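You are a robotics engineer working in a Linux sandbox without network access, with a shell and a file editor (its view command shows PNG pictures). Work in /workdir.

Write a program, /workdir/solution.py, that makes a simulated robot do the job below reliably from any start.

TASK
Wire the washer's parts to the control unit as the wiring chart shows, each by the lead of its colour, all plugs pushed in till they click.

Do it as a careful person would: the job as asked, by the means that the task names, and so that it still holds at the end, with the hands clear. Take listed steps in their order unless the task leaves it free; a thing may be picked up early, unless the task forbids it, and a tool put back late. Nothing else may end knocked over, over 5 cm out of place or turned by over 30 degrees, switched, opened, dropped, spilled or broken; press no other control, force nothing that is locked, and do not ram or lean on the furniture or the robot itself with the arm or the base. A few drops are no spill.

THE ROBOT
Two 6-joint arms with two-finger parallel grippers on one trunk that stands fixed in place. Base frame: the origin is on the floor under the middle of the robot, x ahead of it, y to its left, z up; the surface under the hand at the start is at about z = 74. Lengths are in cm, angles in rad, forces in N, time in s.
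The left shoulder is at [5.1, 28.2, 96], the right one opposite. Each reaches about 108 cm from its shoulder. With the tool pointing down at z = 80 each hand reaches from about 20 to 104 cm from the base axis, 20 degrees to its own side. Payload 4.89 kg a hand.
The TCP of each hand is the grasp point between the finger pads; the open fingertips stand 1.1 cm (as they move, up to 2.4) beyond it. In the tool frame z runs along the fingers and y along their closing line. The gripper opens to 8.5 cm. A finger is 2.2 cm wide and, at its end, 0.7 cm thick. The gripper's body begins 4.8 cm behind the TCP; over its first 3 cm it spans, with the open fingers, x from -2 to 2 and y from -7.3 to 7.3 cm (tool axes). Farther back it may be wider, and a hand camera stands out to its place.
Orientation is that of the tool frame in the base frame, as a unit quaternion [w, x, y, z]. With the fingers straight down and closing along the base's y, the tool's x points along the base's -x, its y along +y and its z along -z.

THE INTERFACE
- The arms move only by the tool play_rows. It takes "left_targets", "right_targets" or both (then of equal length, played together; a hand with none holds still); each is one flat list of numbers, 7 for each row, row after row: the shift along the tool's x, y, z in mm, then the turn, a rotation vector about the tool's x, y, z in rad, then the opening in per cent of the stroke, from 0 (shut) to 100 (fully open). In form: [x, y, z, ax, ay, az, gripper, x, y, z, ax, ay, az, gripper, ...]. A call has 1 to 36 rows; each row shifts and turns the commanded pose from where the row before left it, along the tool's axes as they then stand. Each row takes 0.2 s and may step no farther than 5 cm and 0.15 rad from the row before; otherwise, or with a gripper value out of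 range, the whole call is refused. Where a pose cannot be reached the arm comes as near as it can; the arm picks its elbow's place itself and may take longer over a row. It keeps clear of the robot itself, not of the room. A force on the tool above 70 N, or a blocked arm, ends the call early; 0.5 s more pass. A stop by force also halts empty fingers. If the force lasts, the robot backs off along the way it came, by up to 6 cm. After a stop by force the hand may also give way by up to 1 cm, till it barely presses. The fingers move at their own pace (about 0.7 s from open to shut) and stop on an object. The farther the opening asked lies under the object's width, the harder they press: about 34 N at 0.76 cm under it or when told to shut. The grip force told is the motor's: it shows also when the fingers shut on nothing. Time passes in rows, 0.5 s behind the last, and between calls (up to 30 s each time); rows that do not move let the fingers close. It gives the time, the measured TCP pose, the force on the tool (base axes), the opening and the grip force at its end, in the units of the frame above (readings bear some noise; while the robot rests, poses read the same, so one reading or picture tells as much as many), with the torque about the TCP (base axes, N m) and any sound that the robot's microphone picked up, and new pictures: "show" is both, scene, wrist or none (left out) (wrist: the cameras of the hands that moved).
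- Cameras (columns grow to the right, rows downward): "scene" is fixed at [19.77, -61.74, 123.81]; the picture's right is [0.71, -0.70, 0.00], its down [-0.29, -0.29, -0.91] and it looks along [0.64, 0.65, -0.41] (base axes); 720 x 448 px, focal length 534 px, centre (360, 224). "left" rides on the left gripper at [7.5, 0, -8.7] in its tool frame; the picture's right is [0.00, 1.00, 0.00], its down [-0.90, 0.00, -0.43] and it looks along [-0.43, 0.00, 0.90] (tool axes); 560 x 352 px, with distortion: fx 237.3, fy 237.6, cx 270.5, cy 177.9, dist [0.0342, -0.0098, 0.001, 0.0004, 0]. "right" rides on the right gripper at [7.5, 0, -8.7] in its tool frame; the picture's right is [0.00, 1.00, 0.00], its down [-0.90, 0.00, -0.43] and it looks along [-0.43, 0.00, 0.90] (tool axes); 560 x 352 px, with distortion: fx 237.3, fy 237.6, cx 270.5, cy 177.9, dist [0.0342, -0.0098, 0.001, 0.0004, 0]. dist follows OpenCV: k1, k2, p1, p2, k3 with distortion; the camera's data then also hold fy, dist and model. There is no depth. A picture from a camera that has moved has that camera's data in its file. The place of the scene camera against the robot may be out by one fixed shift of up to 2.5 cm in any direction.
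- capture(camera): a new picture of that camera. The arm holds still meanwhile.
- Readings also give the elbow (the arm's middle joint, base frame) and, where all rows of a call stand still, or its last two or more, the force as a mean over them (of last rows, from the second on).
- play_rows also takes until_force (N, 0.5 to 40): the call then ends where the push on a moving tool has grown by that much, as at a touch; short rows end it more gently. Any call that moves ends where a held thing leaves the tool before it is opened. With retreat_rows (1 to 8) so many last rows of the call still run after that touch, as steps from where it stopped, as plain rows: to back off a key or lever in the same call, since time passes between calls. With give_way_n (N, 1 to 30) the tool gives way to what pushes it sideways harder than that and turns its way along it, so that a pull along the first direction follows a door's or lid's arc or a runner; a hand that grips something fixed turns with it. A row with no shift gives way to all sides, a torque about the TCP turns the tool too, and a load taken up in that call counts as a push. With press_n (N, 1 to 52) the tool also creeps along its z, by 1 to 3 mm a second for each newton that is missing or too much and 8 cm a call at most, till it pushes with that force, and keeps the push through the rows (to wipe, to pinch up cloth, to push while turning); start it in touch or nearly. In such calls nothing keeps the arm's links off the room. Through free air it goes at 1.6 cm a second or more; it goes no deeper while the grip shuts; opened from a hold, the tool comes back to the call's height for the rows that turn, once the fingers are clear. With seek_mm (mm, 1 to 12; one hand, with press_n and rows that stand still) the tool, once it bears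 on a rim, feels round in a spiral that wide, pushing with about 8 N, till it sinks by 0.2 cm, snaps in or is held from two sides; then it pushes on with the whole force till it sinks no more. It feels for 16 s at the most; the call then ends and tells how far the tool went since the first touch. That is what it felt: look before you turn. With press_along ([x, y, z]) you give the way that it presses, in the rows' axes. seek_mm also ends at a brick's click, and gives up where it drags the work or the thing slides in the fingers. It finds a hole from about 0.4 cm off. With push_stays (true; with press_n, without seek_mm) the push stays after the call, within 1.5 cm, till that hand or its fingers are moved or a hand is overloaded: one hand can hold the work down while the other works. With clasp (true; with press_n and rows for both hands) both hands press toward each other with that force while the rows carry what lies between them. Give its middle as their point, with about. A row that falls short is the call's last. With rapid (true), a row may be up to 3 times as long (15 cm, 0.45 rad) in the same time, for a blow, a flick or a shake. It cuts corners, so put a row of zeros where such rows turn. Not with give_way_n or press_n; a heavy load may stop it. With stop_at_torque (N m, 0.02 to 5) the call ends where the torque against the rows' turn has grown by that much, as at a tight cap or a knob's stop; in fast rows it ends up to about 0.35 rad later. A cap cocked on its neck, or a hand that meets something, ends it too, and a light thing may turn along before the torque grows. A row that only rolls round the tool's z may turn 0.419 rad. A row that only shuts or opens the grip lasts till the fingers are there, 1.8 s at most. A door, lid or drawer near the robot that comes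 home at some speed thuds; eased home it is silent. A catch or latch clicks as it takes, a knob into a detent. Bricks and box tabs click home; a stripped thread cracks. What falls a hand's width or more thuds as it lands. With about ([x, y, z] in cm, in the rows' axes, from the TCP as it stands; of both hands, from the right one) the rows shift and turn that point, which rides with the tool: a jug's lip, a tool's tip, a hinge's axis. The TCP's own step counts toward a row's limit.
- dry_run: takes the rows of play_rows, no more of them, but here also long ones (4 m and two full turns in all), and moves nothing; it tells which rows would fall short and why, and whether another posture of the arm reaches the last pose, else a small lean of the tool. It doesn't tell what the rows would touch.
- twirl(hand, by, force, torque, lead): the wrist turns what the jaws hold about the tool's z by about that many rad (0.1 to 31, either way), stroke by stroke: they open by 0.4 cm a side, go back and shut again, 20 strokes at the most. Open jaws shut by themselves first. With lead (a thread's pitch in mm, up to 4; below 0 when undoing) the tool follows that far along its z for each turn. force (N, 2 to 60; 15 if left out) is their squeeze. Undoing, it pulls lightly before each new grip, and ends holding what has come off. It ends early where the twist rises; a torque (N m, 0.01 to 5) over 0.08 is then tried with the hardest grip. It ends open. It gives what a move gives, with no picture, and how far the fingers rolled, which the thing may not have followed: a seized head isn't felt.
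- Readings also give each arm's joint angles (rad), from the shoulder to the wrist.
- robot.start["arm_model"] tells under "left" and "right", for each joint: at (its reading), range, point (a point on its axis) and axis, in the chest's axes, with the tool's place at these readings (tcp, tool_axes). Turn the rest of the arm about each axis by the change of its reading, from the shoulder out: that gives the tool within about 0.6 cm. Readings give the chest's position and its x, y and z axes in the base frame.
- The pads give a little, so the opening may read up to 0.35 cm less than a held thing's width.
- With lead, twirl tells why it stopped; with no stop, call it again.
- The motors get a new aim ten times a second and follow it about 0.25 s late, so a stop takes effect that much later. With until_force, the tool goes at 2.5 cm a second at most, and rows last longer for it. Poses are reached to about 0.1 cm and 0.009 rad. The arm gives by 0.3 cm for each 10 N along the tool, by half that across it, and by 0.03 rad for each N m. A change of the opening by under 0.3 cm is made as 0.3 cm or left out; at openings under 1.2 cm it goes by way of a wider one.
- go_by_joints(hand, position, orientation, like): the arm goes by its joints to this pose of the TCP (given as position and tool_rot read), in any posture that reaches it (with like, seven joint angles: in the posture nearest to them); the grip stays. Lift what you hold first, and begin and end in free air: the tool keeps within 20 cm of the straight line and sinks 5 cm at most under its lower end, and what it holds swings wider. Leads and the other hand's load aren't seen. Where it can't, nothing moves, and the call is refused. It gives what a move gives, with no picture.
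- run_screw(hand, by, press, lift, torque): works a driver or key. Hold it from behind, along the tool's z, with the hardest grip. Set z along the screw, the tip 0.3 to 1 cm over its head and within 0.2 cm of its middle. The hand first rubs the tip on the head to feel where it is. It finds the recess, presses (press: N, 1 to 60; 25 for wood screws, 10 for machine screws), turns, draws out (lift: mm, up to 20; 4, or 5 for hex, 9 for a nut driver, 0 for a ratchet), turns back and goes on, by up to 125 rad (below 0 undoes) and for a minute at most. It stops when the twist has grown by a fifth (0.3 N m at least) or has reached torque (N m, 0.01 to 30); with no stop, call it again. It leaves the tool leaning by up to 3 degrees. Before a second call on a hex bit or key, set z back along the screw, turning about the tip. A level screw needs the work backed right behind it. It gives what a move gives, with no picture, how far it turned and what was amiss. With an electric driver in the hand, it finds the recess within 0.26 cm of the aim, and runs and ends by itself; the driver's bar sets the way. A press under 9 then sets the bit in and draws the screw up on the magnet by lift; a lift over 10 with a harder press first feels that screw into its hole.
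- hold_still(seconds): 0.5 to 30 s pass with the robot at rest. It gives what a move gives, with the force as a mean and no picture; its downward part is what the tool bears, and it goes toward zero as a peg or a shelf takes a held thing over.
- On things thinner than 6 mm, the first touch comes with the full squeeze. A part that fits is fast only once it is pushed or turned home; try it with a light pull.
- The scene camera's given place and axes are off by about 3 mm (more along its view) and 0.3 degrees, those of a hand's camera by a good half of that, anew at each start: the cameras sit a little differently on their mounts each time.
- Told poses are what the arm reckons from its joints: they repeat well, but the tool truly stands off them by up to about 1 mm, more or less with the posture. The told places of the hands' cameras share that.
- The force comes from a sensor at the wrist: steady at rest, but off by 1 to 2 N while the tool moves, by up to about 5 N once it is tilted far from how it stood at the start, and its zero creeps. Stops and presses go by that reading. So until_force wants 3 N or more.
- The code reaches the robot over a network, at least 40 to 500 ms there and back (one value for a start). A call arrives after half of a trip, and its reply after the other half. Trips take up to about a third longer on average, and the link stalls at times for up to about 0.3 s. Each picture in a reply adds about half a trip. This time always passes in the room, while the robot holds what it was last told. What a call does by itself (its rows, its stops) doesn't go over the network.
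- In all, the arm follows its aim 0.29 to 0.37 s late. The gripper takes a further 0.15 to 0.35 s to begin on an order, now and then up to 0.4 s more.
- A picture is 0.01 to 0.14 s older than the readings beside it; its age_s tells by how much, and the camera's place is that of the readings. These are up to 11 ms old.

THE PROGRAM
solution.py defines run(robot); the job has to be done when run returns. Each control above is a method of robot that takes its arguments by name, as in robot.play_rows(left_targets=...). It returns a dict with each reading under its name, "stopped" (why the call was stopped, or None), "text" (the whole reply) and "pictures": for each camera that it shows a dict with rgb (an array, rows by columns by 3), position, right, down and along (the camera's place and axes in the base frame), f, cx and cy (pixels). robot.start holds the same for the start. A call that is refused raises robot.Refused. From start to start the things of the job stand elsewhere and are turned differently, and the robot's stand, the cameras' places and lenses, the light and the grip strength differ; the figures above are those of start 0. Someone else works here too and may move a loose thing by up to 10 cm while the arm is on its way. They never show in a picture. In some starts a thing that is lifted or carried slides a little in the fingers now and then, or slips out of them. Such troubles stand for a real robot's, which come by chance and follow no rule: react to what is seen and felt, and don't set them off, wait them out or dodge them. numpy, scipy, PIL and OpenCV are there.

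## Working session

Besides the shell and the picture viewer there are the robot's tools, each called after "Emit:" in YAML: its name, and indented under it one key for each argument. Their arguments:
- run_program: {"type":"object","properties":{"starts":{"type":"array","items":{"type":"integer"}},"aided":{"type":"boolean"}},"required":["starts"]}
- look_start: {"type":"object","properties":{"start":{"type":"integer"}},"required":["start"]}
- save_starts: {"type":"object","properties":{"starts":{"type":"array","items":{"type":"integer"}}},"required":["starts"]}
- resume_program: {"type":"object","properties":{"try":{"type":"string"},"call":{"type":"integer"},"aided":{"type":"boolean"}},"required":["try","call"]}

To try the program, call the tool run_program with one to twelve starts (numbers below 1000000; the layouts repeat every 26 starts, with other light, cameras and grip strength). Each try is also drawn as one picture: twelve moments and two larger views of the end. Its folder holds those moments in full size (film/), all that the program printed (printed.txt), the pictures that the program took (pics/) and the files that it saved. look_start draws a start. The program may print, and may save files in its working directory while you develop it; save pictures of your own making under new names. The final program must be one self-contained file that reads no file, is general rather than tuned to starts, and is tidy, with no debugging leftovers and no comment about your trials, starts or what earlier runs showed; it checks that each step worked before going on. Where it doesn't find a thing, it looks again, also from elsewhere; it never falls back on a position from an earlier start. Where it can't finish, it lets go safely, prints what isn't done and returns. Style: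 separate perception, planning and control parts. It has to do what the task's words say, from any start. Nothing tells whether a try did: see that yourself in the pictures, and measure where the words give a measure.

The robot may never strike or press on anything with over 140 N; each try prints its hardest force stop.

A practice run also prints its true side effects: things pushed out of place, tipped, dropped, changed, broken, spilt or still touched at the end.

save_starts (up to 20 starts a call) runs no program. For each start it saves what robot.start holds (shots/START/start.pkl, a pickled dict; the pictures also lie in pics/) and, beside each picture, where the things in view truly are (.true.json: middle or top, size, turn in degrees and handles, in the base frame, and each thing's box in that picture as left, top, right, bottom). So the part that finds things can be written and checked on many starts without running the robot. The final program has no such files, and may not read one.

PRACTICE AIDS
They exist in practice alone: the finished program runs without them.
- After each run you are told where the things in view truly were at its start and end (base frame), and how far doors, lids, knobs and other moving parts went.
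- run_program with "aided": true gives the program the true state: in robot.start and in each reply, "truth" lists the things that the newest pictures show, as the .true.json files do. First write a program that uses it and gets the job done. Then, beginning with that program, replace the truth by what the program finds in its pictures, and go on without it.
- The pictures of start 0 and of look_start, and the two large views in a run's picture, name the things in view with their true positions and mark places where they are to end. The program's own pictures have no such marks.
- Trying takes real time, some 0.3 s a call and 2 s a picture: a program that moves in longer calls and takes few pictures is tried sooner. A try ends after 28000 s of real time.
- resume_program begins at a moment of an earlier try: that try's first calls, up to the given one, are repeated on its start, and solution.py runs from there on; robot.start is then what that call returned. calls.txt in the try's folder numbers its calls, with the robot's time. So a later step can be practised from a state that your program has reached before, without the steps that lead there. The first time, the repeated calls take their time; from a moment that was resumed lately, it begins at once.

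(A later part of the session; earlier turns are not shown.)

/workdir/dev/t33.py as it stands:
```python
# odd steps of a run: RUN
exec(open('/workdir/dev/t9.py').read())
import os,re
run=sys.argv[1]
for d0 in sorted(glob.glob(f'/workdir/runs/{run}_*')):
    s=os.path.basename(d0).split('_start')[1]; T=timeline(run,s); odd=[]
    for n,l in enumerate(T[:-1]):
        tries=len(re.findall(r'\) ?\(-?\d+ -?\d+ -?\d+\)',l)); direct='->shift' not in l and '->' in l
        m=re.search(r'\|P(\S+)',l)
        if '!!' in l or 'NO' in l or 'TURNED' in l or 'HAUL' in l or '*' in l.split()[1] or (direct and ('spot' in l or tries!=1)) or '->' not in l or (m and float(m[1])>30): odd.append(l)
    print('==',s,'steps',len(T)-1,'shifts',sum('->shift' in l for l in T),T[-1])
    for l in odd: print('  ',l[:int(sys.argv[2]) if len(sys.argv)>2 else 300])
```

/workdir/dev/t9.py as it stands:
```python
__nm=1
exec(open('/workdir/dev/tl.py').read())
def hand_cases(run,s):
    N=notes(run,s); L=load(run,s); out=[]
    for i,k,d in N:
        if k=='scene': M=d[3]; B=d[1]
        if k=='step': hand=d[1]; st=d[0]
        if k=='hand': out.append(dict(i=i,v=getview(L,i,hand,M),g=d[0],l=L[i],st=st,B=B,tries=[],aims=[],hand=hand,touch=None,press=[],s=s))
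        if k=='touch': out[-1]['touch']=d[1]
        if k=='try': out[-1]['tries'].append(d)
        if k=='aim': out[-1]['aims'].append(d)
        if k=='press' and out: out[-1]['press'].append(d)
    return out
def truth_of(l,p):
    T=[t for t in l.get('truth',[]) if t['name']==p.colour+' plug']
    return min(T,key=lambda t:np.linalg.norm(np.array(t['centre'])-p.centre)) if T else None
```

Emit:
run_program:
  starts: [51,69,62,58,57,44,68,71,60,61,63,64]

```text
start 51: the program ran to its end; ended at 1334 s after 560 calls; force stops 0; side effects: none; picture: runs/020_start51/film.png
truly, at the start (base frame, cm): red lead middle [81.5, 16.4, 74.3]; red plug middle [80.9, 44.4, 74.8], turned 1.0 degrees; red plug middle [82.7, -11.4, 74.8], turned 179.0 degrees; blue lead middle [78.5, 8.2, 74.4]; blue plug middle [82.8, 35.9, 74.8], turned -10.0 degrees; blue plug middle [75.9, -19.7, 74.8], turned 178.0 degrees; yellow lead middle [78.3, 5.4, 74.4]; yellow plug middle [73.9, 33.1, 74.8], turned 10.0 degrees; yellow plug middle [84.3, -22.0, 74.8], turned -163.0 degrees; green lead middle [66.9, -0.7, 74.3]; green plug middle [67.2, 27.4, 74.8], turned -1.0 degrees; green plug middle [66.5, -28.8, 74.8], turned 179.0 degrees; purple lead middle [80.7, -11.9, 74.4]; purple plug middle [83.7, 16.0, 74.8], turned -6.0 degrees; purple plug middle [77.7, -39.8, 74.8], turned 173.0 degrees
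truly, at the end (base frame, cm): red lead middle [80.3, 15.3, 77.0]; red plug middle [85.0, 32.0, 78.5], turned 89.0 degrees; red plug middle [84.9, 4.3, 78.6], turned -93.0 degrees; blue lead middle [73.4, 5.9, 75.8]; blue plug middle [85.0, 19.5, 78.5], turned -91.0 degrees; blue plug middle [85.0, -8.4, 78.5], turned -88.0 degrees; yellow lead middle [75.6, -0.3, 76.7]; yellow plug middle [84.8, 8.3, 78.4], turned -87.0 degrees; yellow plug middle [85.0, -17.5, 78.5], turned 90.0 degrees; green lead middle [71.5, -13.2, 75.9]; green plug middle [85.0, 0.0, 78.5], turned -90.0 degrees; green plug middle [85.0, -26.0, 78.5], turned -90.0 degrees; purple lead middle [74.9, -15.0, 75.5]; purple plug middle [81.1, 5.8, 75.1], turned -72.0 degrees; purple plug middle [85.0, -34.5, 78.5], turned -91.0 degrees
purple plug: stopped in row 11 (left hand): the force on the tool changed by as much as was asked; the commanded pose now lies on the row's line, as far along as the tool got
blue plug: the fingers closed to 4.31 cm
purple plug: the fingers met something
purple plug: the fingers met something
purple plug: the fingers met something
purple plug: the fingers met something
purple plug: the fingers met something
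purple plug: the fingers met something
purple plug: the fingers met something
purple plug: the fingers met something
purple plug: the fingers met something
purple plug: the fingers met something
purple plug: the fingers met something
Not done: the purple lead is not plugged into the control unit.

start 69: the program ran to its end; ended at 861 s after 330 calls; force stops 0; side effects: none; picture: runs/020_start69/film.png
truly, at the start (base frame, cm): red lead middle [75.8, 6.2, 74.4]; red plug middle [80.0, 33.8, 74.8], turned -9.0 degrees; red plug middle [69.5, -21.1, 74.8], turned 167.0 degrees; blue lead middle [80.6, 10.7, 74.5]; blue plug middle [83.1, 38.6, 74.8], turned -4.0 degrees; blue plug middle [82.1, -16.9, 74.8], turned -167.0 degrees; yellow lead middle [78.9, -1.4, 74.4]; yellow plug middle [80.6, 26.4, 74.8], turned 1.0 degrees; yellow plug middle [73.7, -29.0, 74.8], turned 166.0 degrees; green lead middle [74.4, -13.1, 74.3]; green plug middle [67.8, 14.1, 74.8], turned 11.0 degrees; green plug middle [79.1, -40.6, 74.8], turned -168.0 degrees; purple lead middle [69.8, -3.6, 74.4]; purple plug middle [73.0, 24.0, 74.8], turned 1.0 degrees; purple plug middle [70.0, -31.0, 74.8], turned -168.0 degrees
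truly, at the end (base frame, cm): red lead middle [75.7, 10.1, 76.7]; red plug middle [85.0, 27.0, 78.5], turned 90.0 degrees; red plug middle [85.0, -0.8, 78.5], turned -88.0 degrees; blue lead middle [73.0, 0.1, 75.9]; blue plug middle [85.0, 14.5, 78.5], turned -91.0 degrees; blue plug middle [85.0, -13.4, 78.5], turned -89.0 degrees; yellow lead middle [72.6, -7.9, 75.8]; yellow plug middle [85.0, 3.4, 78.5], turned -90.0 degrees; yellow plug middle [84.9, -22.6, 78.5], turned -88.0 degrees; green lead middle [72.6, -17.3, 76.2]; green plug middle [85.0, -5.0, 78.5], turned -91.0 degrees; green plug middle [85.0, -31.0, 78.5], turned -90.0 degrees; purple lead middle [72.7, -22.3, 76.2]; purple plug middle [85.0, -9.2, 78.5], turned -91.0 degrees; purple plug middle [85.0, -39.5, 78.5], turned -91.0 degrees
Done: all plugs are home.

start 62: the program ran to its end; ended at 915 s after 354 calls; force stops 0; side effects: none; picture: runs/020_start62/film.png
truly, at the start (base frame, cm): red lead middle [84.1, 4.2, 74.3]; red plug middle [84.3, 32.3, 74.8], turned -1.0 degrees; red plug middle [83.4, -24.0, 74.8], turned 179.0 degrees; blue lead middle [77.1, 8.8, 74.3]; blue plug middle [78.1, 36.9, 74.8], turned -2.0 degrees; blue plug middle [76.3, -19.3, 74.8], turned 179.0 degrees; yellow lead middle [81.8, -3.6, 74.3]; yellow plug middle [81.8, 24.5, 74.8], turned 1.0 degrees; yellow plug middle [81.2, -31.6, 74.8], turned 177.0 degrees; green lead middle [72.3, -14.7, 74.3]; green plug middle [66.6, 12.6, 74.8], turned -1.0 degrees; green plug middle [77.5, -42.2, 74.8], turned -174.0 degrees; purple lead middle [73.9, -10.9, 74.6]; purple plug middle [74.8, 16.4, 74.8], turned 6.0 degrees; purple plug middle [69.4, -38.1, 74.8], turned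 177.0 degrees
truly, at the end (base frame, cm): red lead middle [76.0, 12.3, 76.5]; red plug middle [84.9, 32.0, 78.5], turned 92.0 degrees; red plug middle [85.0, 4.2, 78.5], turned -90.0 degrees; blue lead middle [72.1, 7.6, 75.8]; blue plug middle [85.0, 19.5, 78.5], turned -90.0 degrees; blue plug middle [85.0, -8.3, 78.5], turned -92.0 degrees; yellow lead middle [74.5, -8.3, 75.6]; yellow plug middle [85.0, 8.4, 78.5], turned -90.0 degrees; yellow plug middle [85.0, -17.6, 78.5], turned -88.0 degrees; green lead middle [71.5, -12.4, 75.6]; green plug middle [85.0, -0.1, 78.5], turned -88.0 degrees; green plug middle [85.0, -26.0, 78.5], turned -91.0 degrees; purple lead middle [73.2, -17.2, 76.2]; purple plug middle [84.9, -4.1, 78.5], turned -93.0 degrees; purple plug middle [85.0, -34.5, 78.5], turned 89.0 degrees
Done: all plugs are home.

start 58: the program ran to its end; ended at 918 s after 334 calls; force stops 0; side effects: none; picture: runs/020_start58/film.png
truly, at the start (base frame, cm): red lead middle [71.5, 20.9, 74.4]; red plug middle [73.5, 48.9, 74.8], turned -4.0 degrees; red plug middle [69.7, -7.1, 74.8], turned 176.0 degrees; blue lead middle [72.7, 15.1, 74.4]; blue plug middle [67.4, 42.7, 74.8], turned 11.0 degrees; blue plug middle [78.3, -12.4, 74.8], turned -173.0 degrees; yellow lead middle [81.6, 4.2, 74.3]; yellow plug middle [82.6, 32.2, 74.8], turned -2.0 degrees; yellow plug middle [80.6, -23.9, 74.8], turned 178.0 degrees; green lead middle [72.4, 14.7, 74.4]; green plug middle [74.9, 42.7, 74.8], turned -8.0 degrees; green plug middle [71.7, -13.3, 74.8], turned -180.0 degrees; purple lead middle [75.0, 1.3, 74.3]; purple plug middle [75.0, 29.3, 74.8], turned -2.0 degrees; purple plug middle [75.3, -26.7, 74.8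], turned -179.0 degrees
truly, at the end (base frame, cm): red lead middle [74.0, 23.7, 76.0]; red plug middle [85.0, 42.0, 78.5], turned -90.0 degrees; red plug middle [85.0, 14.1, 78.5], turned -88.0 degrees; blue lead middle [71.9, 15.3, 75.8]; blue plug middle [85.0, 29.5, 78.5], turned -90.0 degrees; blue plug middle [85.0, 1.6, 78.5], turned -89.0 degrees; yellow lead middle [73.2, 2.2, 75.8]; yellow plug middle [84.9, 18.4, 78.5], turned -89.0 degrees; yellow plug middle [85.0, -7.5, 78.5], turned -90.0 degrees; green lead middle [71.6, -2.2, 75.8]; green plug middle [85.0, 10.0, 78.5], turned -91.0 degrees; green plug middle [85.0, -16.0, 78.5], turned -90.0 degrees; purple lead middle [75.3, -5.1, 75.8]; purple plug middle [85.0, 5.8, 78.5], turned -91.0 degrees; purple plug middle [85.0, -24.5, 78.5], turned -91.0 degrees
Done: all plugs are home.

start 57: the program ran to its end; ended at 970 s after 419 calls; force stops 0; side effects: none; picture: runs/020_start57/film.png
truly, at the start (base frame, cm): red lead middle [80.1, 16.5, 74.4]; red plug middle [77.4, 44.4, 74.8], turned 7.0 degrees; red plug middle [84.8, -11.0, 74.8], turned -167.0 degrees; blue lead middle [76.2, 3.5, 74.3]; blue plug middle [76.3, 31.6, 74.8], turned 0.0 degrees; blue plug middle [76.0, -24.6, 74.8], turned 180.0 degrees; yellow lead middle [82.3, 1.5, 74.4]; yellow plug middle [82.3, 29.5, 74.8], turned -3.0 degrees; yellow plug middle [83.1, -26.4, 74.8], turned -179.0 degrees; green lead middle [64.3, -7.7, 74.3]; green plug middle [63.6, 20.4, 74.8], turned 2.0 degrees; green plug middle [65.1, -35.8, 74.8], turned -178.0 degrees; purple lead middle [82.9, -5.7, 74.3]; purple plug middle [85.0, 22.2, 74.8], turned 3.0 degrees; purple plug middle [80.7, -33.5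, 74.8], turned 179.0 degrees
truly, at the end (base frame, cm): red lead middle [76.2, 13.7, 75.8]; red plug middle [85.0, 32.0, 78.5], turned -91.0 degrees; red plug middle [84.9, 4.1, 78.5], turned -87.0 degrees; blue lead middle [72.3, 4.1, 75.5]; blue plug middle [85.0, 19.5, 78.5], turned -90.0 degrees; blue plug middle [85.0, -8.4, 78.5], turned -90.0 degrees; yellow lead middle [74.9, -6.3, 76.0]; yellow plug middle [85.0, 8.4, 78.5], turned -92.0 degrees; yellow plug middle [85.0, -17.5, 78.5], turned -89.0 degrees; green lead middle [71.7, -11.3, 75.9]; green plug middle [85.0, 0.0, 78.5], turned -89.0 degrees; green plug middle [85.0, -26.0, 78.5], turned -90.0 degrees; purple lead middle [74.7, -17.2, 75.9]; purple plug middle [85.0, -4.1, 78.5], turned -92.0 degrees; purple plug middle [85.0, -34.5, 78.5], turned -89.0 degrees
yellow plug: stopped in row 3 (right hand): the held thing left the tool; the commanded pose is now the measured one
Done: all plugs are home.

start 44: the program ran to its end; ended at 1138 s after 407 calls; force stops 0; side effects: none; picture: runs/020_start44/film.png
truly, at the start (base frame, cm): red lead middle [70.2, 13.2, 74.3]; red plug middle [69.7, 41.3, 74.8], turned 1.0 degrees; red plug middle [70.8, -14.9, 74.8], turned -179.0 degrees; blue lead middle [79.2, 4.8, 74.3]; blue plug middle [82.3, 32.7, 74.8], turned -6.0 degrees; blue plug middle [76.5, -23.1, 74.8], turned 174.0 degrees; yellow lead middle [80.2, 6.2, 74.4]; yellow plug middle [78.0, 34.2, 74.8], turned 5.0 degrees; yellow plug middle [81.3, -21.9, 74.8], turned 179.0 degrees; green lead middle [67.9, 1.3, 74.3]; green plug middle [68.2, 29.4, 74.8], turned -1.0 degrees; green plug middle [67.6, -26.8, 74.8], turned 179.0 degrees; purple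 lead middle [84.8, -15.1, 74.3]; purple plug middle [85.0, 13.0, 74.8], turned 0.0 degrees; purple plug middle [83.9, -43.3, 74.8], turned 179.0 degrees
truly, at the end (base frame, cm): red lead middle [80.8, 11.3, 78.6]; red plug middle [84.9, 31.9, 78.5], turned -87.0 degrees; red plug middle [85.0, 4.2, 78.5], turned -88.0 degrees; blue lead middle [71.8, 4.8, 76.0]; blue plug middle [85.0, 19.5, 78.5], turned -89.0 degrees; blue plug middle [85.0, -8.4, 78.5], turned -90.0 degrees; yellow lead middle [71.4, -3.7, 75.8]; yellow plug middle [84.9, 8.4, 78.5], turned -90.0 degrees; yellow plug middle [85.0, -17.5, 78.5], turned -92.0 degrees; green lead middle [71.6, -13.9, 76.0]; green plug middle [85.0, 0.0, 78.5], turned -90.0 degrees; green plug middle [85.0, -26.0, 78.5], turned -90.0 degrees; purple lead middle [74.0, -16.4, 75.8]; purple plug middle [85.0, -4.2, 78.5], turned -90.0 degrees; purple plug middle [85.0, -34.5, 78.5], turned -91.0 degrees
Done: all plugs are home.

start 68: the program ran to its end; ended at 1049 s after 405 calls; force stops 0; side effects: none; picture: runs/020_start68/film.png
truly, at the start (base frame, cm): red lead middle [64.2, 8.6, 74.4]; red plug middle [63.2, 36.5, 74.8], turned 0.0 degrees; red plug middle [69.2, -18.6, 74.8], turned -172.0 degrees; blue lead middle [75.2, 5.6, 74.3]; blue plug middle [74.1, 33.7, 74.8], turned 4.0 degrees; blue plug middle [74.1, -22.4, 74.8], turned 171.0 degrees; yellow lead middle [82.8, -1.0, 74.3]; yellow plug middle [81.5, 27.1, 74.8], turned 2.0 degrees; yellow plug middle [84.3, -29.0, 74.8], turned -177.0 degrees; green lead middle [67.8, 1.5, 74.3]; green plug middle [72.7, 29.0, 74.8], turned -21.0 degrees; green plug middle [67.9, -26.5, 74.8], turned -177.0 degrees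; purple lead middle [79.3, -14.9, 74.3]; purple plug middle [83.9, 12.9, 74.8], turned -8.0 degrees; purple plug middle [75.3, -42.7, 74.8], turned 172.0 degrees
truly, at the end (base frame, cm): red lead middle [75.2, 12.5, 76.7]; red plug middle [85.0, 32.0, 78.5], turned -89.0 degrees; red plug middle [85.0, 4.2, 78.5], turned -88.0 degrees; blue lead middle [71.7, 5.3, 75.6]; blue plug middle [85.0, 19.5, 78.4], turned -90.0 degrees; blue plug middle [84.9, -8.4, 78.5], turned -91.0 degrees; yellow lead middle [73.4, -5.3, 75.9]; yellow plug middle [85.0, 8.4, 78.5], turned -90.0 degrees; yellow plug middle [85.0, -17.5, 78.5], turned -89.0 degrees; green lead middle [71.5, -14.2, 75.9]; green plug middle [85.0, 0.0, 78.5], turned -90.0 degrees; green plug middle [85.0, -26.0, 78.5], turned -90.0 degrees; purple lead middle [73.3, -16.8, 75.7]; purple plug middle [85.0, -4.2, 78.5], turned -91.0 degrees; purple plug middle [85.0, -34.5, 78.5], turned -91.0 degrees
Done: all plugs are home.

start 71: the program ran to its end; ended at 819 s after 328 calls; force stops 0; side effects: none; picture: runs/020_start71/film.png
truly, at the start (base frame, cm): red lead middle [69.9, 11.9, 74.3]; red plug middle [71.0, 40.0, 74.8], turned -2.0 degrees; red plug middle [68.6, -16.2, 74.8], turned 173.0 degrees; blue lead middle [73.3, 2.2, 74.4]; blue plug middle [76.9, 29.9, 74.8], turned -6.0 degrees; blue plug middle [69.0, -25.4, 74.8], turned 172.0 degrees; yellow lead middle [80.4, -1.6, 74.3]; yellow plug middle [81.3, 26.5, 74.8], turned -2.0 degrees; yellow plug middle [79.6, -29.7, 74.8], turned 178.0 degrees; green lead middle [66.0, -6.3, 74.3]; green plug middle [66.4, 21.8, 74.8], turned -1.0 degrees; green plug middle [65.5, -34.4, 74.8], turned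 179.0 degrees; purple lead middle [74.4, 3.2, 74.3]; purple plug middle [72.7, 30.8, 74.8], turned -12.0 degrees; purple plug middle [74.4, -24.2, 74.8], turned 161.0 degrees
truly, at the end (base frame, cm): red lead middle [73.0, 14.7, 76.0]; red plug middle [85.0, 32.0, 78.5], turned -89.0 degrees; red plug middle [85.0, 4.2, 78.5], turned -89.0 degrees; blue lead middle [74.6, 0.7, 76.0]; blue plug middle [85.0, 19.5, 78.5], turned -90.0 degrees; blue plug middle [85.0, -8.4, 78.5], turned -88.0 degrees; yellow lead middle [78.4, -7.4, 75.7]; yellow plug middle [85.0, 8.4, 78.5], turned -92.0 degrees; yellow plug middle [84.9, -17.6, 78.5], turned -88.0 degrees; green lead middle [72.1, -9.7, 75.9]; green plug middle [85.0, 0.0, 78.5], turned -91.0 degrees; green plug middle [84.9, -25.9, 78.5], turned -93.0 degrees; purple lead middle [75.8, -14.0, 76.4]; purple plug middle [85.0, -4.1, 78.5], turned -92.0 degrees; purple plug middle [85.0, -34.5, 78.5], turned 90.0 degrees
Done: all plugs are home.

start 60: the program ran to its end; ended at 1277 s after 508 calls; force stops 0; side effects: none; picture: runs/020_start60/film.png
truly, at the start (base frame, cm): red lead middle [67.3, 4.1, 74.3]; red plug middle [63.9, 31.9, 74.8], turned 17.0 degrees; red plug middle [69.6, -23.9, 74.8], turned -174.0 degrees; blue lead middle [79.4, 9.3, 74.4]; blue plug middle [76.5, 37.2, 74.8], turned -2.0 degrees; blue plug middle [84.9, -18.2, 74.8], turned -172.0 degrees; yellow lead middle [79.9, 1.2, 74.4]; yellow plug middle [81.5, 29.1, 74.8], turned -2.0 degrees; yellow plug middle [79.1, -26.7, 74.8], turned -175.0 degrees; green lead middle [65.8, -4.4, 74.3]; green plug middle [62.9, 23.5, 74.8], turned 8.0 degrees; green plug middle [68.0, -32.5, 74.8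], turned -176.0 degrees; purple lead middle [77.7, 2.1, 74.3]; purple plug middle [73.8, 29.8, 74.8], turned 11.0 degrees; purple plug middle [83.4, -25.1, 74.8], turned -173.0 degrees
truly, at the end (base frame, cm): red lead middle [74.3, 13.4, 75.9]; red plug middle [85.0, 32.0, 78.5], turned -89.0 degrees; red plug middle [85.0, 4.2, 78.5], turned -88.0 degrees; blue lead middle [76.8, -1.8, 75.2]; blue plug middle [85.0, 19.5, 78.5], turned -89.0 degrees; blue plug middle [84.4, -27.5, 74.8], turned -151.0 degrees; yellow lead middle [76.6, -2.6, 75.8]; yellow plug middle [85.0, 8.4, 78.5], turned -90.0 degrees; yellow plug middle [85.0, -17.6, 78.5], turned -88.0 degrees; green lead middle [71.7, -12.4, 75.8]; green plug middle [85.0, 0.0, 78.5], turned -90.0 degrees; green plug middle [84.7, -26.2, 78.4], turned -82.0 degrees; purple lead middle [76.1, -15.6, 76.3]; purple plug middle [85.0, -4.2, 78.5], turned -92.0 degrees; purple plug middle [84.9, -34.4, 78.4], turned 88.0 degrees
blue plug: the fingers met something
blue plug: the fingers met something
blue plug: the fingers met something
blue plug: the fingers met something
blue plug: the fingers met something
blue plug: the fingers met something
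blue plug: the fingers met something
blue plug: the fingers met something
blue plug: the fingers met something
blue plug: the fingers closed to 1.91 cm
blue plug: the fingers met something
Not done: the blue lead is not plugged into the control unit.

start 61: the program ran to its end; ended at 822 s after 334 calls; force stops 0; side effects: none; picture: runs/020_start61/film.png
truly, at the start (base frame, cm): red lead middle [67.5, 10.7, 74.4]; red plug middle [65.1, 38.4, 74.8], turned 4.0 degrees; red plug middle [77.3, -14.1, 75.4], turned -138.0 degrees; blue lead middle [79.0, 7.2, 74.4]; blue plug middle [82.1, 35.0, 74.8], turned -6.0 degrees; blue plug middle [76.9, -20.7, 74.8], turned 179.0 degrees; yellow lead middle [78.4, 0.1, 74.3]; yellow plug middle [79.4, 27.8, 74.8], turned -19.0 degrees; yellow plug middle [78.5, -28.0, 74.8], turned 177.0 degrees; green lead middle [68.8, 2.0, 74.3]; green plug middle [67.4, 30.1, 74.8], turned 2.0 degrees; green plug middle [69.2, -26.1, 74.8], turned -178.0 degrees; purple lead middle [73.1, -6.2, 74.3]; purple plug middle [75.4, 21.8, 74.8], turned -5.0 degrees; purple plug middle [70.8, -34.2, 74.8], turned 175.0 degrees
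truly, at the end (base frame, cm): red lead middle [74.3, 18.4, 76.0]; red plug middle [84.9, 36.9, 78.5], turned -88.0 degrees; red plug middle [85.0, 9.2, 78.5], turned -89.0 degrees; blue lead middle [73.6, 7.6, 75.9]; blue plug middle [85.0, 24.5, 78.5], turned -90.0 degrees; blue plug middle [85.0, -3.4, 78.5], turned -89.0 degrees; yellow lead middle [75.7, -2.3, 75.7]; yellow plug middle [85.0, 13.4, 78.5], turned -91.0 degrees; yellow plug middle [84.9, -12.6, 78.5], turned -87.0 degrees; green lead middle [72.6, -6.4, 75.8]; green plug middle [85.0, 5.0, 78.5], turned -91.0 degrees; green plug middle [85.0, -21.0, 78.5], turned -92.0 degrees; purple lead middle [74.2, -10.4, 76.0]; purple plug middle [85.0, 0.8, 78.5], turned -91.0 degrees; purple plug middle [85.0, -29.5, 78.5], turned -90.0 degrees
Done: all plugs are home.

start 63: the program ran to its end; ended at 791 s after 338 calls; force stops 0; side effects: none; picture: runs/020_start63/film.png
truly, at the start (base frame, cm): red lead middle [70.8, 2.3, 74.5]; red plug middle [67.6, 29.9, 74.8], turned 17.0 degrees; red plug middle [73.8, -25.4, 75.0], turned -173.0 degrees; blue lead middle [79.2, -1.7, 74.3]; blue plug middle [80.6, 26.4, 74.8], turned -2.0 degrees; blue plug middle [76.8, -29.7, 74.8], turned 175.0 degrees; yellow lead middle [80.8, -18.1, 74.3]; yellow plug middle [83.5, 9.9, 74.8], turned -6.0 degrees; yellow plug middle [78.0, -46.0, 74.8], turned 173.0 degrees; green lead middle [68.5, -6.8, 74.3]; green plug middle [61.6, 19.0, 74.8], turned 35.0 degrees; green plug middle [69.3, -34.4, 74.8], turned -171.0 degrees; purple lead middle [73.5, -15.8, 74.3]; purple plug middle [73.1, 12.3, 74.8], turned 1.0 degrees; purple plug middle [74.0, -43.9, 74.8], turned -179.0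 degrees
truly, at the end (base frame, cm): red lead middle [74.5, 8.1, 76.5]; red plug middle [85.0, 27.0, 78.5], turned -89.0 degrees; red plug middle [85.0, -0.8, 78.5], turned -89.0 degrees; blue lead middle [73.1, 1.2, 75.7]; blue plug middle [85.0, 14.5, 78.5], turned -90.0 degrees; blue plug middle [85.0, -13.4, 78.5], turned -89.0 degrees; yellow lead middle [73.4, -12.1, 75.8]; yellow plug middle [85.0, 3.4, 78.5], turned -90.0 degrees; yellow plug middle [85.0, -22.5, 78.5], turned -90.0 degrees; green lead middle [71.7, -16.8, 76.0]; green plug middle [85.0, -5.0, 78.5], turned -90.0 degrees; green plug middle [85.0, -31.0, 78.5], turned -90.0 degrees; purple lead middle [74.1, -20.9, 75.9]; purple plug middle [85.0, -9.2, 78.5], turned -91.0 degrees; purple plug middle [85.0, -39.5, 78.5], turned -91.0 degrees
Done: all plugs are home.

start 64: the program ran to its end; ended at 907 s after 333 calls; force stops 0; side effects: none; picture: runs/020_start64/film.png
truly, at the start (base frame, cm): red lead middle [71.8, 4.3, 74.3]; red plug middle [71.9, 32.4, 74.8], turned 3.0 degrees; red plug middle [71.3, -23.8, 75.0], turned 180.0 degrees; blue lead middle [80.2, 4.2, 74.4]; blue plug middle [83.4, 30.4, 74.8], turned 13.0 degrees; blue plug middle [78.6, -21.8, 74.8], turned -160.0 degrees; yellow lead middle [82.0, -7.2, 74.3]; yellow plug middle [80.1, 20.7, 74.8], turned -3.0 degrees; yellow plug middle [83.9, -35.2, 74.8], turned -176.0 degrees; green lead middle [69.4, -9.4, 74.3]; green plug middle [66.2, 18.6, 74.8], turned 7.0 degrees; green plug middle [72.9, -37.3, 74.8], turned -169.0 degrees; purple lead middle [72.4, -1.4, 74.4]; purple plug middle [71.5, 26.7, 75.3], turned 0.0 degrees; purple plug middle [72.9, -29.5, 74.8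], turned -179.0 degrees
truly, at the end (base frame, cm): red lead middle [73.5, 14.4, 76.0]; red plug middle [85.0, 32.0, 78.5], turned -89.0 degrees; red plug middle [85.0, 4.2, 78.5], turned -89.0 degrees; blue lead middle [74.5, 1.2, 76.0]; blue plug middle [84.9, 19.4, 78.4], turned -88.0 degrees; blue plug middle [84.9, -8.5, 78.5], turned -87.0 degrees; yellow lead middle [72.3, -7.6, 75.8]; yellow plug middle [85.0, 8.4, 78.5], turned -90.0 degrees; yellow plug middle [85.0, -17.5, 78.5], turned -89.0 degrees; green lead middle [71.7, -12.0, 75.9]; green plug middle [85.0, 0.0, 78.5], turned -91.0 degrees; green plug middle [85.0, -26.0, 78.5], turned -91.0 degrees; purple lead middle [76.4, -13.7, 76.4]; purple plug middle [85.0, -4.2, 78.5], turned -91.0 degrees; purple plug middle [85.0, -34.5, 78.5], turned -90.0 degrees
Done: all plugs are home.
```

```bash
cd /workdir; python3 dev/t33.py 020 220
```

```text
== 44 steps 15 shifts 4 #406 0+10/10
   #342 1+9/9 L yel(76.7 26.0 74.8) h61 r2 p0 f0.75 ->2 q0 c1.71 (-0.4 -0.0 -0.3) o3.0 e0 z(15 0) |hand (-0.02 0.04) (-1 -0) s(0.06 0.02) |t(-0.01 0.04) -0 | (0.03 0.11 0.76)(-4 0 0) (0.04 0.76 0.53)(-4 1 -0) (0.03 0.19 0.6
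== 51 steps 26 shifts 5 #559 1+9/9
   #263 3+7/7 L pur(76.0 11.5 74.8) h95 r1 p-1 f0.70 ->5 q0 c0.79 (0.1 -0.0 -0.1) o2.9 e4 z(7 -0) !!setback ("stopped in row 11 (left hand): the force on the tool changed by as much as was asked; the commanded pose now lies
   #282 3+7/7 L blu(83.5 35.3 74.8) h75 r-1 p-2 f0.89 ->shift q3 c0.72 (0.5 0.1 0.3) o5.1 e0 z(4 -20) !!setback ('the fingers closed to 4.31 cm',)
   #344 2+8/8 L red(78.5 43.9 74.9) h107 r89 p0 f0.93 ->0 q0 c0.04 (-0.4 -0.3 -0.0) o2.9 e0 z(8 -0) TURNED 1.91 |hand (0.06 0.12) (-1 0) s(0.07 -0.01) |t(0.10 0.09) 0 | (0.51 -0.05 0.02)(1 1 1) |P19.3 0.56 click
   #387 1+9/9 L pur(80.4 6.2 75.2) h23 r-0 p-23 f0.81 ->5 q0 c1.89 (-1.1 -0.0 -0.3) o3.1 e0 z(-8 -7) !!setback ('the fingers met something',)
   #402 1+9/9 L pur(80.4 6.2 75.3) h23 r-2 p-23 f0.79 ->5 q0 c2.12 (-1.2 -0.0 -0.1) o3.0 e-3 z(-8 -7) !!setback ('the fingers met something',)
   #418 1+9/9 L pur(80.4 6.2 75.3) h23 r-1 p-22 f0.82 ->5 q0 c2.12 (-1.2 -0.0 0.1) o2.9 e0 z(-7 -0) !!setback ('the fingers met something',)
   #433 1+9/9 L pur(80.4 6.2 75.2) h23 r-2 p-23 f0.81 ->5 q0 c2.20 (-1.1 -0.0 -0.3) o3.0 e-4 z(-8 -7) !!setback ('the fingers met something',)
   #449 1+9/9 L pur(80.5 5.9 75.3) h21 r-1 p-23 f0.75 ->5 q0 c2.18 (-1.2 0.0 -0.1) o2.9 e-1 z(-8 -0) !!setback ('the fingers met something',)
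   #465 1+9/9 L pur(80.4 5.9 75.3) h21 r-2 p-23 f0.75 ->5 q0 c2.27 (-1.1 -0.1 -0.3) o3.2 e0 z(-8 -14) !!setback ('the fingers met something',)
   #480 1+9/9 L pur(80.4 5.9 75.3) h21 r-2 p-23 f0.72 ->5 q0 c2.34 (-1.2 0.0 -0.1) o2.5 e-4 z(-8 -0) !!setback ('the fingers met something',)
   #496 1+9/9 L pur(80.6 5.7 75.3) h18 r-1 p-22 f0.73 ->5 q0 c2.23 (-1.2 0.0 -0.1) o2.5 e0 z(-7 0) !!setback ('the fingers met something',)
   #511 1+9/9 L pur(80.7 5.6 75.3) h17 r-0 p-22 f0.72 ->5 q0 c2.36 (-1.1 0.0 -0.3) o2.5 e-3 z(-7 0) !!setback ('the fingers met something',)
   #527 1+9/9 L pur(80.7 5.6 75.3) h17 r-0 p-22 f0.72 ->5 q0 c2.44 (-1.1 -0.1 -0.3) o3.2 e-1 z(-7 -14) !!setback ('the fingers met something',)
   #543 1+9/9 L pur(80.7 5.6 75.3) h17 r1 p-22 f0.76 ->5 q0 c2.54 (-1.1 -0.1 -0.3) o3.2 e-4 z(-7 -14) !!setback ('the fingers met something',)
== 57 steps 16 shifts 5 #418 0+10/10
   #324 1+9/9 R yel(84.4 -33.2 74.8) h-73 r0 p-0 f0.80 ->shift q1 c5.07 (0.4 -0.4 0.1) o5.1 e0 z(4 20) spot(71.5 -34.2) z(0.32 0.09 -0.94) !!setback ('stopped in row 3 (right hand): the held thing left the tool; the command
== 58 steps 12 shifts 2 #333 0+10/10
== 60 steps 23 shifts 14 #507 1+9/9
   #202 4+6/6 R pur(78.3 -34.8 75.3) h-84 r86 p-9 f0.93 ->9 q0 c0.00 (-0.3 -0.3 0.0) o2.9 e0 z(6 -4) TURNED 1.87 |hand (0.02 -0.02) (-2 0) s(0.07 -0.11) |t(0.01 -0.01) 0 | (0.50 -0.08 0.02)(-0 1 1) |P17.0 0.46 click
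   #340 1+9/9 R blu(84.2 -27.0 74.8) h-59 r-2 p-0 f0.71 ->shift q1 c3.00 (-0.2 -1.1 -0.1) o4.1 e0 z(6 31) !!setback ('the fingers met something',)
   #355 1+9/9 R blu(84.2 -27.0 74.9) h-60 r-4 p1 f0.72 ->shift q1 c3.80 (-0.2 -1.1 -0.1) o4.1 e0 z(6 31) !!setback ('the fingers met something',)
   #370 1+9/9 R blu(84.2 -27.0 74.9) h-60 r-3 p1 f0.72 ->shift q1 c4.33 (-0.2 -1.1 -0.1) o4.1 e0 z(6 31) !!setback ('the fingers met something',)
   #385 1+9/9 R blu(84.2 -27.0 74.8) h-60 r-3 p0 f0.71 ->shift q1 c4.90 (-0.2 -1.1 -0.1) o4.1 e0 z(6 31) !!setback ('the fingers met something',)
   #400 1+9/9 R blu(84.2 -27.0 74.9) h-60 r-4 p1 f0.73 ->shift q1 c5.11 (0.0 -0.9 0.0) o3.9 e0 z(0 32) !!setback ('the fingers met something',)
   #415 1+9/9 R blu(84.2 -27.0 74.9) h-60 r-3 p1 f0.72 ->shift q1 c5.48 (0.3 -0.7 -0.0) o5.1 e0 z(4 20) !!setback ('the fingers met something',)
   #430 1+9/9 R blu(84.2 -27.0 74.9) h-60 r-3 p1 f0.62 ->shift q1 c5.42 (-0.2 -1.1 -0.1) o4.1 e0 z(6 31) !!setback ('the fingers met something',)
   #445 1+9/9 R blu(84.2 -27.0 74.9) h-60 r-4 p1 f0.73 ->shift q1 c5.72 (0.0 -0.9 0.0) o3.9 e0 z(0 32) !!setback ('the fingers met something',)
   #460 1+9/9 R blu(84.2 -27.0 74.9) h-60 r-4 p1 f0.74 ->shift q1 c5.90 (0.3 -1.0 -0.1) o5.1 e0 z(4 20) !!setback ('the fingers met something',)
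   #475 1+9/9 R blu(84.2 -27.0 74.9) h-60 r-3 p1 f0.70 ->shift q1 c6.00 (-0.0 -0.2 0.5) o4.1 e0 z(4 20) !!setback ('the fingers closed to 1.91 cm',)
   #492 1+9/9 R blu(84.2 -27.0 74.8) h-61 r-5 p-0 f0.72 ->shift q1 c6.20 (0.0 -1.1 -0.2) o3.9 e0 z(0 32) !!setback ('the fingers met something',)
== 61 steps 12 shifts 2 #333 0+10/10
== 62 steps 12 shifts 2 #353 0+10/10
   #264 2+8/8 R pur(63.5 -44.8 75.0) h-84 r-90 p0 f0.82 ->9 q0 c0.00 (-0.4 0.3 -0.0) o2.9 e0 z(15 0) TURNED 1.93 |hand (0.07 0.26) (1 0) s(0.01 -0.01) |t(0.31 0.07) -0 | (0.48 -0.00 -0.06)(1 1 1) |P19.1 0.53 click
== 63 steps 12 shifts 2 #337 0+10/10
== 64 steps 12 shifts 2 #332 0+10/10
== 68 steps 15 shifts 4 #404 0+10/10
   #286 3+7/7 L yel(81.6 26.1 74.8) h85 r0 p-1 f0.93 ->2 q0 c0.36 (-0.4 0.0 0.1) o3.2 e0 z(7 -14) |hand (0.02 0.11) (14 0) s(-0.02 0.00) |t(-0.03 0.16) 0 | (0.23 0.26 0.56)(4 0 -1) (0.18 0.33 0.68)(3 1 -1) (0.07 -0.02 -0.38
== 69 steps 11 shifts 1 #329 0+10/10
   #288 1+9/9 L red(77.9 38.0 74.9) h81 r-90 p3 f0.90 ->0 q0 c0.00 (-0.4 0.3 -0.0) o2.9 e0 z(18 -0) TURNED 1.92 |hand (0.04 0.07) (1 0) s(0.02 0.08) |t(-0.07 0.15) 0 | (0.53 0.03 0.06)(0 1 -0) |P14.3 0.5 click
== 71 steps 11 shifts 1 #327 0+10/10
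   #286 1+9/9 R pur(74.3 -29.5 75.0) h-111 r90 p2 f0.82 ->9 q0 c0.00 (-0.4 -0.3 -0.0) o2.9 e0 z(17 -0) TURNED 1.92 |hand (0.00 0.03) (-1 -0) s(0.05 -0.04) |t(-0.17 0.17) 0 | (0.50 0.07 0.07)(-1 0 -1) |P13.0 0.49 click
```

```bash
cd /workdir && cat dev/t9.py | head -60; echo ------; cat dev/t20.py; echo ------; cat dev/t23.py; echo -----; cat dev/t24.py; echo ----; cat dev/t28.py; echo ----; cat dev/mkstate.py; cat dev/exp_wire.py
```

```text
__nm=1
exec(open('/workdir/dev/tl.py').read())
def hand_cases(run,s):
    N=notes(run,s); L=load(run,s); out=[]
    for i,k,d in N:
        if k=='scene': M=d[3]; B=d[1]
        if k=='step': hand=d[1]; st=d[0]
        if k=='hand': out.append(dict(i=i,v=getview(L,i,hand,M),g=d[0],l=L[i],st=st,B=B,tries=[],aims=[],hand=hand,touch=None,press=[],s=s))
        if k=='touch': out[-1]['touch']=d[1]
        if k=='try': out[-1]['tries'].append(d)
        if k=='aim': out[-1]['aims'].append(d)
        if k=='press' and out: out[-1]['press'].append(d)
    return out
def truth_of(l,p):
    T=[t for t in l.get('truth',[]) if t['name']==p.colour+' plug']
    return min(T,key=lambda t:np.linalg.norm(np.array(t['centre'])-p.centre)) if T else None
------
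exec(open('/workdir/dev/t9.py').read())
ims=[]
for a in sys.argv[1:]:
    run,s,call=a.split(':')
    i,k,d=[n for n in notes(run,s) if n[1]=='scene' and n[0]<=int(call)][-1]
    im=draw_scene(d[0],d[1],k=9); cv2.putText(im,a,(10,20),0,.6,(0,0,0)); ims.append(im); print(a,[pl(p) for p in d[0].loose])
cv2.imwrite('/workdir/view/a.png',np.vstack(ims))
------
# per-call dump: RUN S HAND a-b [colour]
exec(open('/workdir/dev/t9.py').read())
run,s,h,rng=sys.argv[1:5]; a,b=map(int,rng.split('-')); L=load(run,s)
for i in range(a,b+1):
    l=L[i]; n,name,kw=l['call']; p,ax=tool_pose(l,h)
    t=''
    if len(sys.argv)>5:
        T=[t for t in l.get('truth',[]) if t['name']==sys.argv[5]+' plug']
        if T: T=min(T,key=lambda t:np.linalg.norm(np.array(t['centre'])-p)); t=f"{f1(T['centre'],2)} {T['yaw']:.0f}"
    print(i,'%.0f'%l['time'],{k:v for k,v in kw.items() if k in('until_force','press_n')},[k[0]+str(len(v)//7) for k,v in kw.items() if 'targets' in k],f1(p,2),'F',f1(l[h+'_wrist_force'],0),'o%.2f'%l[h+'_opening'],l.get('heard') or '',(l['stopped'] or '')[:70],t)
-----
# crops around a point: RUN S x,y,z r k call:hand...
exec(open('/workdir/dev/t9.py').read())
run,s=sys.argv[1:3]; P=np.array(eval(sys.argv[3]),float); r,k=int(sys.argv[4]),int(sys.argv[5]); L=load(run,s)
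M=[d for i,kk,d in notes(run,s) if kk=='scene'][0][3]
ims=[]
for a in sys.argv[6:]:
    i,h=a.split(':'); v=getview(L,int(i),{'l':'left','r':'right'}[h],M); im=crop(v,[],P,r,k); cv2.putText(im,a,(5,15),0,.5,(255,255,255)); ims.append(im)
n=max(1,1500//ims[0].shape[1])
while len(ims)%n and len(ims)>n: ims.append(ims[0]*0)
cv2.imwrite('/workdir/view/a.png',np.vstack([np.hstack(ims[i:i+n]) for i in range(0,len(ims),n)]))
----
exec(open('/workdir/dev/t9.py').read())
from collections import Counter
run,s=sys.argv[1],int(sys.argv[2]); calls=[int(x) for x in sys.argv[3:]]
for i,k,d in notes(run,s):
    if k=='scene' and i in calls:
        sc,B,W=d[:3]; print('#',i)
        for plug,index in pairs(sc,B,W):
            g=best_grip(plug,[0],sc,B,[]) if not plug.on_side else None
            print('  ',pl(plug),index,'front',round(front(sc.leads[plug.colour],B)[1]),'hind',round(hindrance(plug,index,sc,B),2),g and round(g.cost,2))
----
import sys,pickle,base64,zlib
run,s,call=sys.argv[1],sys.argv[2],int(sys.argv[3])
N=pickle.load(open(f'/workdir/runs/{run}_start{s}/notes.pkl','rb'))
S={k:d for i,k,d in N if i<=call}
open('/workdir/dev/state.py','w').write('''
import base64, zlib, pickle
def _obj(o):
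    if isinstance(o,dict) and '_' in o: return globals()[o['_']](**{k:_obj(v) for k,v in o.items() if k not in('_','spin')})
    if isinstance(o,(list,tuple)): return type(o)(_obj(x) for x in o)
    if isinstance(o,dict): return {k:_obj(v) for k,v in o.items()}
    return o
STATE=_obj(pickle.loads(zlib.decompress(base64.b64decode(%r))))
def resumed(robot):
    w=Wirer(robot); w.scene,w.board,w.wiring,w.arms.calibration,_,home=STATE['scene']; w.home=set(home)
    w.arms.grip={h:(0.0 if robot.start[h+'_gripper_force']>10 else robot.start[h+'_opening']) for h in HANDS}
    return w
def f1(v,n=2): return '('+' '.join('%%.*f'%%(n,x) for x in v)+')'
'''%base64.b64encode(zlib.compress(pickle.dumps(S))).decode())

def run(robot):
    w=resumed(robot); print(w.wire())
```

```bash
cd /workdir && python3 dev/tl.py 020 51 | cut -c1-150 | head -18; python3 dev/tl.py 020 60 | cut -c1-170 | head -14; python3 dev/t20.py 020:51:263 020:51:387 020:60:310 020:60:340
```

```text
== 51
#14 10+0/0 L gre(67.2 26.9 74.7) h89 r-1 p0 f0.92 ->4 q0 c0.03 (-0.4 0.0 -0.1) o2.9 e0 z(15 0) |hand (0.04 0.10) (-0 0) s(0.07 0.00) |t(-0.02 0.15) 0 
#42 9+1/1 R gre(67.1 -35.5 74.8) h-65 r0 p0 f0.93 ->shift q0 c0.00 (-0.4 -0.0 -0.3) o2.9 e0 z(15 0) spot(71.0 -42.5) z(0.00 -0.26 -0.97)
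#60 9+1/1 R pur(77.7 -39.4 74.8) h-96 r-0 p0 f0.95 ->9 q0 c0.00 (-0.4 0.0 -0.3) o2.9 e0 z(15 -0) |hand (0.00 0.03) (0 -0) s(0.05 0.00) |t(-0.09 0.10) 
#88 8+2/2 L pur(83.6 12.9 74.8) h80 r-2 p0 f0.88 ->shift q3 c0.06 (0.5 0.4 0.1) o4.9 e0 z(-0 -20) spot(74.5 10.9) z(0.30 -0.08 -0.95)
#106 8+2/2 L yel(74.0 32.6 74.8) h100 r2 p-0 f0.92 ->2 q0 c0.02 (-0.3 -0.0 -0.3) o2.9 e0 z(15 -0) |hand (0.02 0.12) (-1 0) s(0.06 -0.01) |t(0.10 0.05)
#134 7+3/3 R red(82.7 -11.1 74.8) h-89 r-1 p-0 f0.88 ->shift q1 c0.06 (0.5 -0.4 0.1) o4.9 e0 z(0 20) spot(73.0 -10.1) z(0.35 0.00 -0.94)
#152 7+3/3 R red(73.0 -10.4 74.8) h-103 r-1 p0 f0.85 ->3 q0 c0.09 (-0.4 0.0 -0.3) o2.5 e0 z(15 -0) |hand (0.01 0.03) (-1 0) s(0.02 0.02) |t(-0.03 0.07
#180 6+4/4 R blu(75.8 -19.3 74.9) h-91 r-0 p-0 f0.92 ->6 q0 c0.07 (0.1 0.0 -0.3) o2.9 e0 z(15 -0) |hand (0.01 0.07) (1 -0) s(0.03 0.04) |t(-0.02 0.10)
#208 5+5/5 R yel(77.6 -23.3 74.8) h-88 r-1 p-1 f0.90 ->7 q0 c0.01 (-0.3 0.0 -0.3) o2.9 e0 z(14 -0) |hand (-0.01 -0.02) (-2 -0) s(0.04 0.02) |t(-0.06 0
#235 4+6/6 R gre(70.1 -38.2 74.8) h-83 r1 p0 f0.88 ->8 q0 c0.01 (-0.4 -0.0 -0.3) o2.9 e0 z(15 0) |hand (-0.04 0.04) (-0 -0) s(0.03 -0.01) |t(-0.04 0.0
#263 3+7/7 L pur(76.0 11.5 74.8) h95 r1 p-1 f0.70 ->5 q0 c0.79 (0.1 -0.0 -0.1) o2.9 e4 z(7 -0) !!setback ("stopped in row 11 (left hand): the force on
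#282 3+7/7 L blu(83.5 35.3 74.8) h75 r-1 p-2 f0.89 ->shift q3 c0.72 (0.5 0.1 0.3) o5.1 e0 z(4 -20) !!setback ('the fingers closed to 4.31 cm',)
#298 3+7/7 L blu(83.6 34.9 74.8) h72 r-0 p-1 f0.90 ->shift q3 c0.62 (-0.0 0.2 0.5) o4.1 e0 z(4 -20) spot(78.0 34.9) z(0.32 -0.09 -0.94)
#316 3+7/7 L blu(78.2 34.9 74.8) h73 r1 p-0 f0.91 ->1 q0 c0.02 (-0.3 -0.0 -0.3) o2.9 e0 z(15 -0) |hand (-0.01 0.05) (-1 -0) s(0.04 -0.02) |t(0.04 0.01
#344 2+8/8 L red(78.5 43.9 74.9) h107 r89 p0 f0.93 ->0 q0 c0.04 (-0.4 -0.3 -0.0) o2.9 e0 z(8 -0) TURNED 1.91 |hand (0.06 0.12) (-1 0) s(0.07 -0.01) |t
#387 1+9/9 L pur(80.4 6.2 75.2) h23 r-0 p-23 f0.81 ->5 q0 c1.89 (-1.1 -0.0 -0.3) o3.1 e0 z(-8 -7) !!setback ('the fingers met something',)
#402 1+9/9 L pur(80.4 6.2 75.3) h23 r-2 p-23 f0.79 ->5 q0 c2.12 (-1.2 -0.0 -0.1) o3.0 e-3 z(-8 -7) !!setback ('the fingers met something',)
== 60
#14 10+0/0 L gre(62.9 23.0 74.9) h98 r1 p1 f0.90 ->4 q0 c0.01 (-0.4 -0.0 -0.3) o2.9 e0 z(16 0) |hand (0.03 0.07) (-1 0) s(0.07 0.09) |t(-0.00 0.11) 0 | (0.65 -0.07 0.07)(
#43 9+1/1 R red(69.6 -23.4 74.8) h-84 r2 p0 f0.89 ->3 q0 c0.02 (-0.4 -0.0 -0.3) o2.9 e0 z(15 0) |hand (0.02 0.01) (-0 0) s(0.01 -0.01) |t(-0.07 0.08) 0 | (0.52 -0.01 0.02
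#71 8+2/2 L pur(73.8 29.3 74.9) h101 r1 p1 f0.87 ->5 q0 c0.13 (-0.3 0.0 0.1) o2.9 e0 z(9 -0) |hand (0.01 0.01) (1 0) s(0.06 0.06) |t(-0.01 0.02) 0 | (0.51 -0.02 0.04)(0 0
#99 7+3/3 L blu(76.4 36.7 74.8) h88 r-0 p1 f0.92 ->1 q0 c0.00 (-0.4 0.0 -0.3) o2.9 e0 z(16 -0) |hand (0.04 0.04) (-1 0) s(-0.00 0.06) |t(-0.07 0.13) 1 | (0.46 -0.03 0.09)
#127 6+4/4 L yel(81.5 28.6 74.8) h88 r1 p-0 f0.93 ->2 q0 c0.30 (-0.4 0.0 0.1) o3.2 e0 z(8 -14) |hand (-0.01 0.10) (10 -0) s(0.04 0.06) |t(-0.03 0.13) -0 | (0.50 -0.00 0.0
#156 5+5/5 L red(63.6 38.1 74.8) h92 r1 p-0 f0.88 ->0 q0 c0.01 (-0.3 -0.0 -0.3) o2.9 e0 z(15 0) |hand (0.04 0.04) (-0 0) s(0.01 0.07) |t(-0.09 0.15) 1 | (0.57 -0.06 0.05)
#184 4+6/6 R pur(83.7 -30.7 75.0) h-76 r89 p0 f0.94 ->shift q1 c0.06 (0.5 0.1 0.4) o4.9 e0 z(-0 20) spot(78.5 -34.7) z(0.34 0.09 -0.94)
#202 4+6/6 R pur(78.3 -34.8 75.3) h-84 r86 p-9 f0.93 ->9 q0 c0.00 (-0.3 -0.3 0.0) o2.9 e0 z(6 -4) TURNED 1.87 |hand (0.02 -0.02) (-2 0) s(0.07 -0.11) |t(0.01 -0.01) 0 | (
#243 3+7/7 R gre(68.1 -35.9 74.8) h-71 r-0 p0 f0.89 ->shift q0 c0.00 (-0.4 0.0 -0.3) o2.9 e0 z(15 0) spot(71.6 -42.9) z(0.00 -0.26 -0.97)
#261 3+7/7 R yel(76.0 -30.2 75.0) h-82 r89 p0 f0.82 ->shift q1 c0.06 (0.5 0.1 0.4) o4.9 e0 z(0 20) spot(74.0 -30.2) z(0.36 0.00 -0.93)
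#279 3+7/7 R yel(75.4 -30.4 75.0) h-90 r18 p0 f0.90 ->7 q0 c0.41 (-0.3 -0.0 0.1) o2.9 e-3 z(15 18) |hand (-0.01 -0.14) (-14 0) s(0.05 -0.01) |t(0.00 -0.16) 0 | (0.62 -0.1
#311 2+8/8 R gre(71.6 -42.8 74.8) h-88 r2 p0 f0.88 ->8 q0 c0.02 (-0.4 -0.0 -0.3) o2.9 e0 z(15 0) |hand (0.03 -0.02) (1 0) s(0.07 -0.05) |t(-0.02 0.02) 0 | (0.55 -0.00 -0.
#340 1+9/9 R blu(84.2 -27.0 74.8) h-59 r-2 p-0 f0.71 ->shift q1 c3.00 (-0.2 -1.1 -0.1) o4.1 e0 z(6 31) !!setback ('the fingers met something',)
020:51:263 ['red(78.4 44.1 74.9) h106 r90 p0 f0.93', 'pur(76.0 11.5 74.8) h95 r1 p-1 f0.70', 'blu(83.4 35.6 74.8) h74 r-6 p-0 f0.89']
020:51:387 ['pur(80.4 6.2 75.2) h23 r-0 p-23 f0.81']
020:60:310 ['yel(75.4 -30.4 75.0) h-90 r18 p0 f0.90', 'gre(71.7 -42.8 74.8) h-88 r1 p1 f0.90', 'blu(84.2 -27.0 74.8) h-60 r-3 p-0 f0.80']
020:60:340 ['blu(84.2 -27.0 74.8) h-59 r-2 p-0 f0.71']
```

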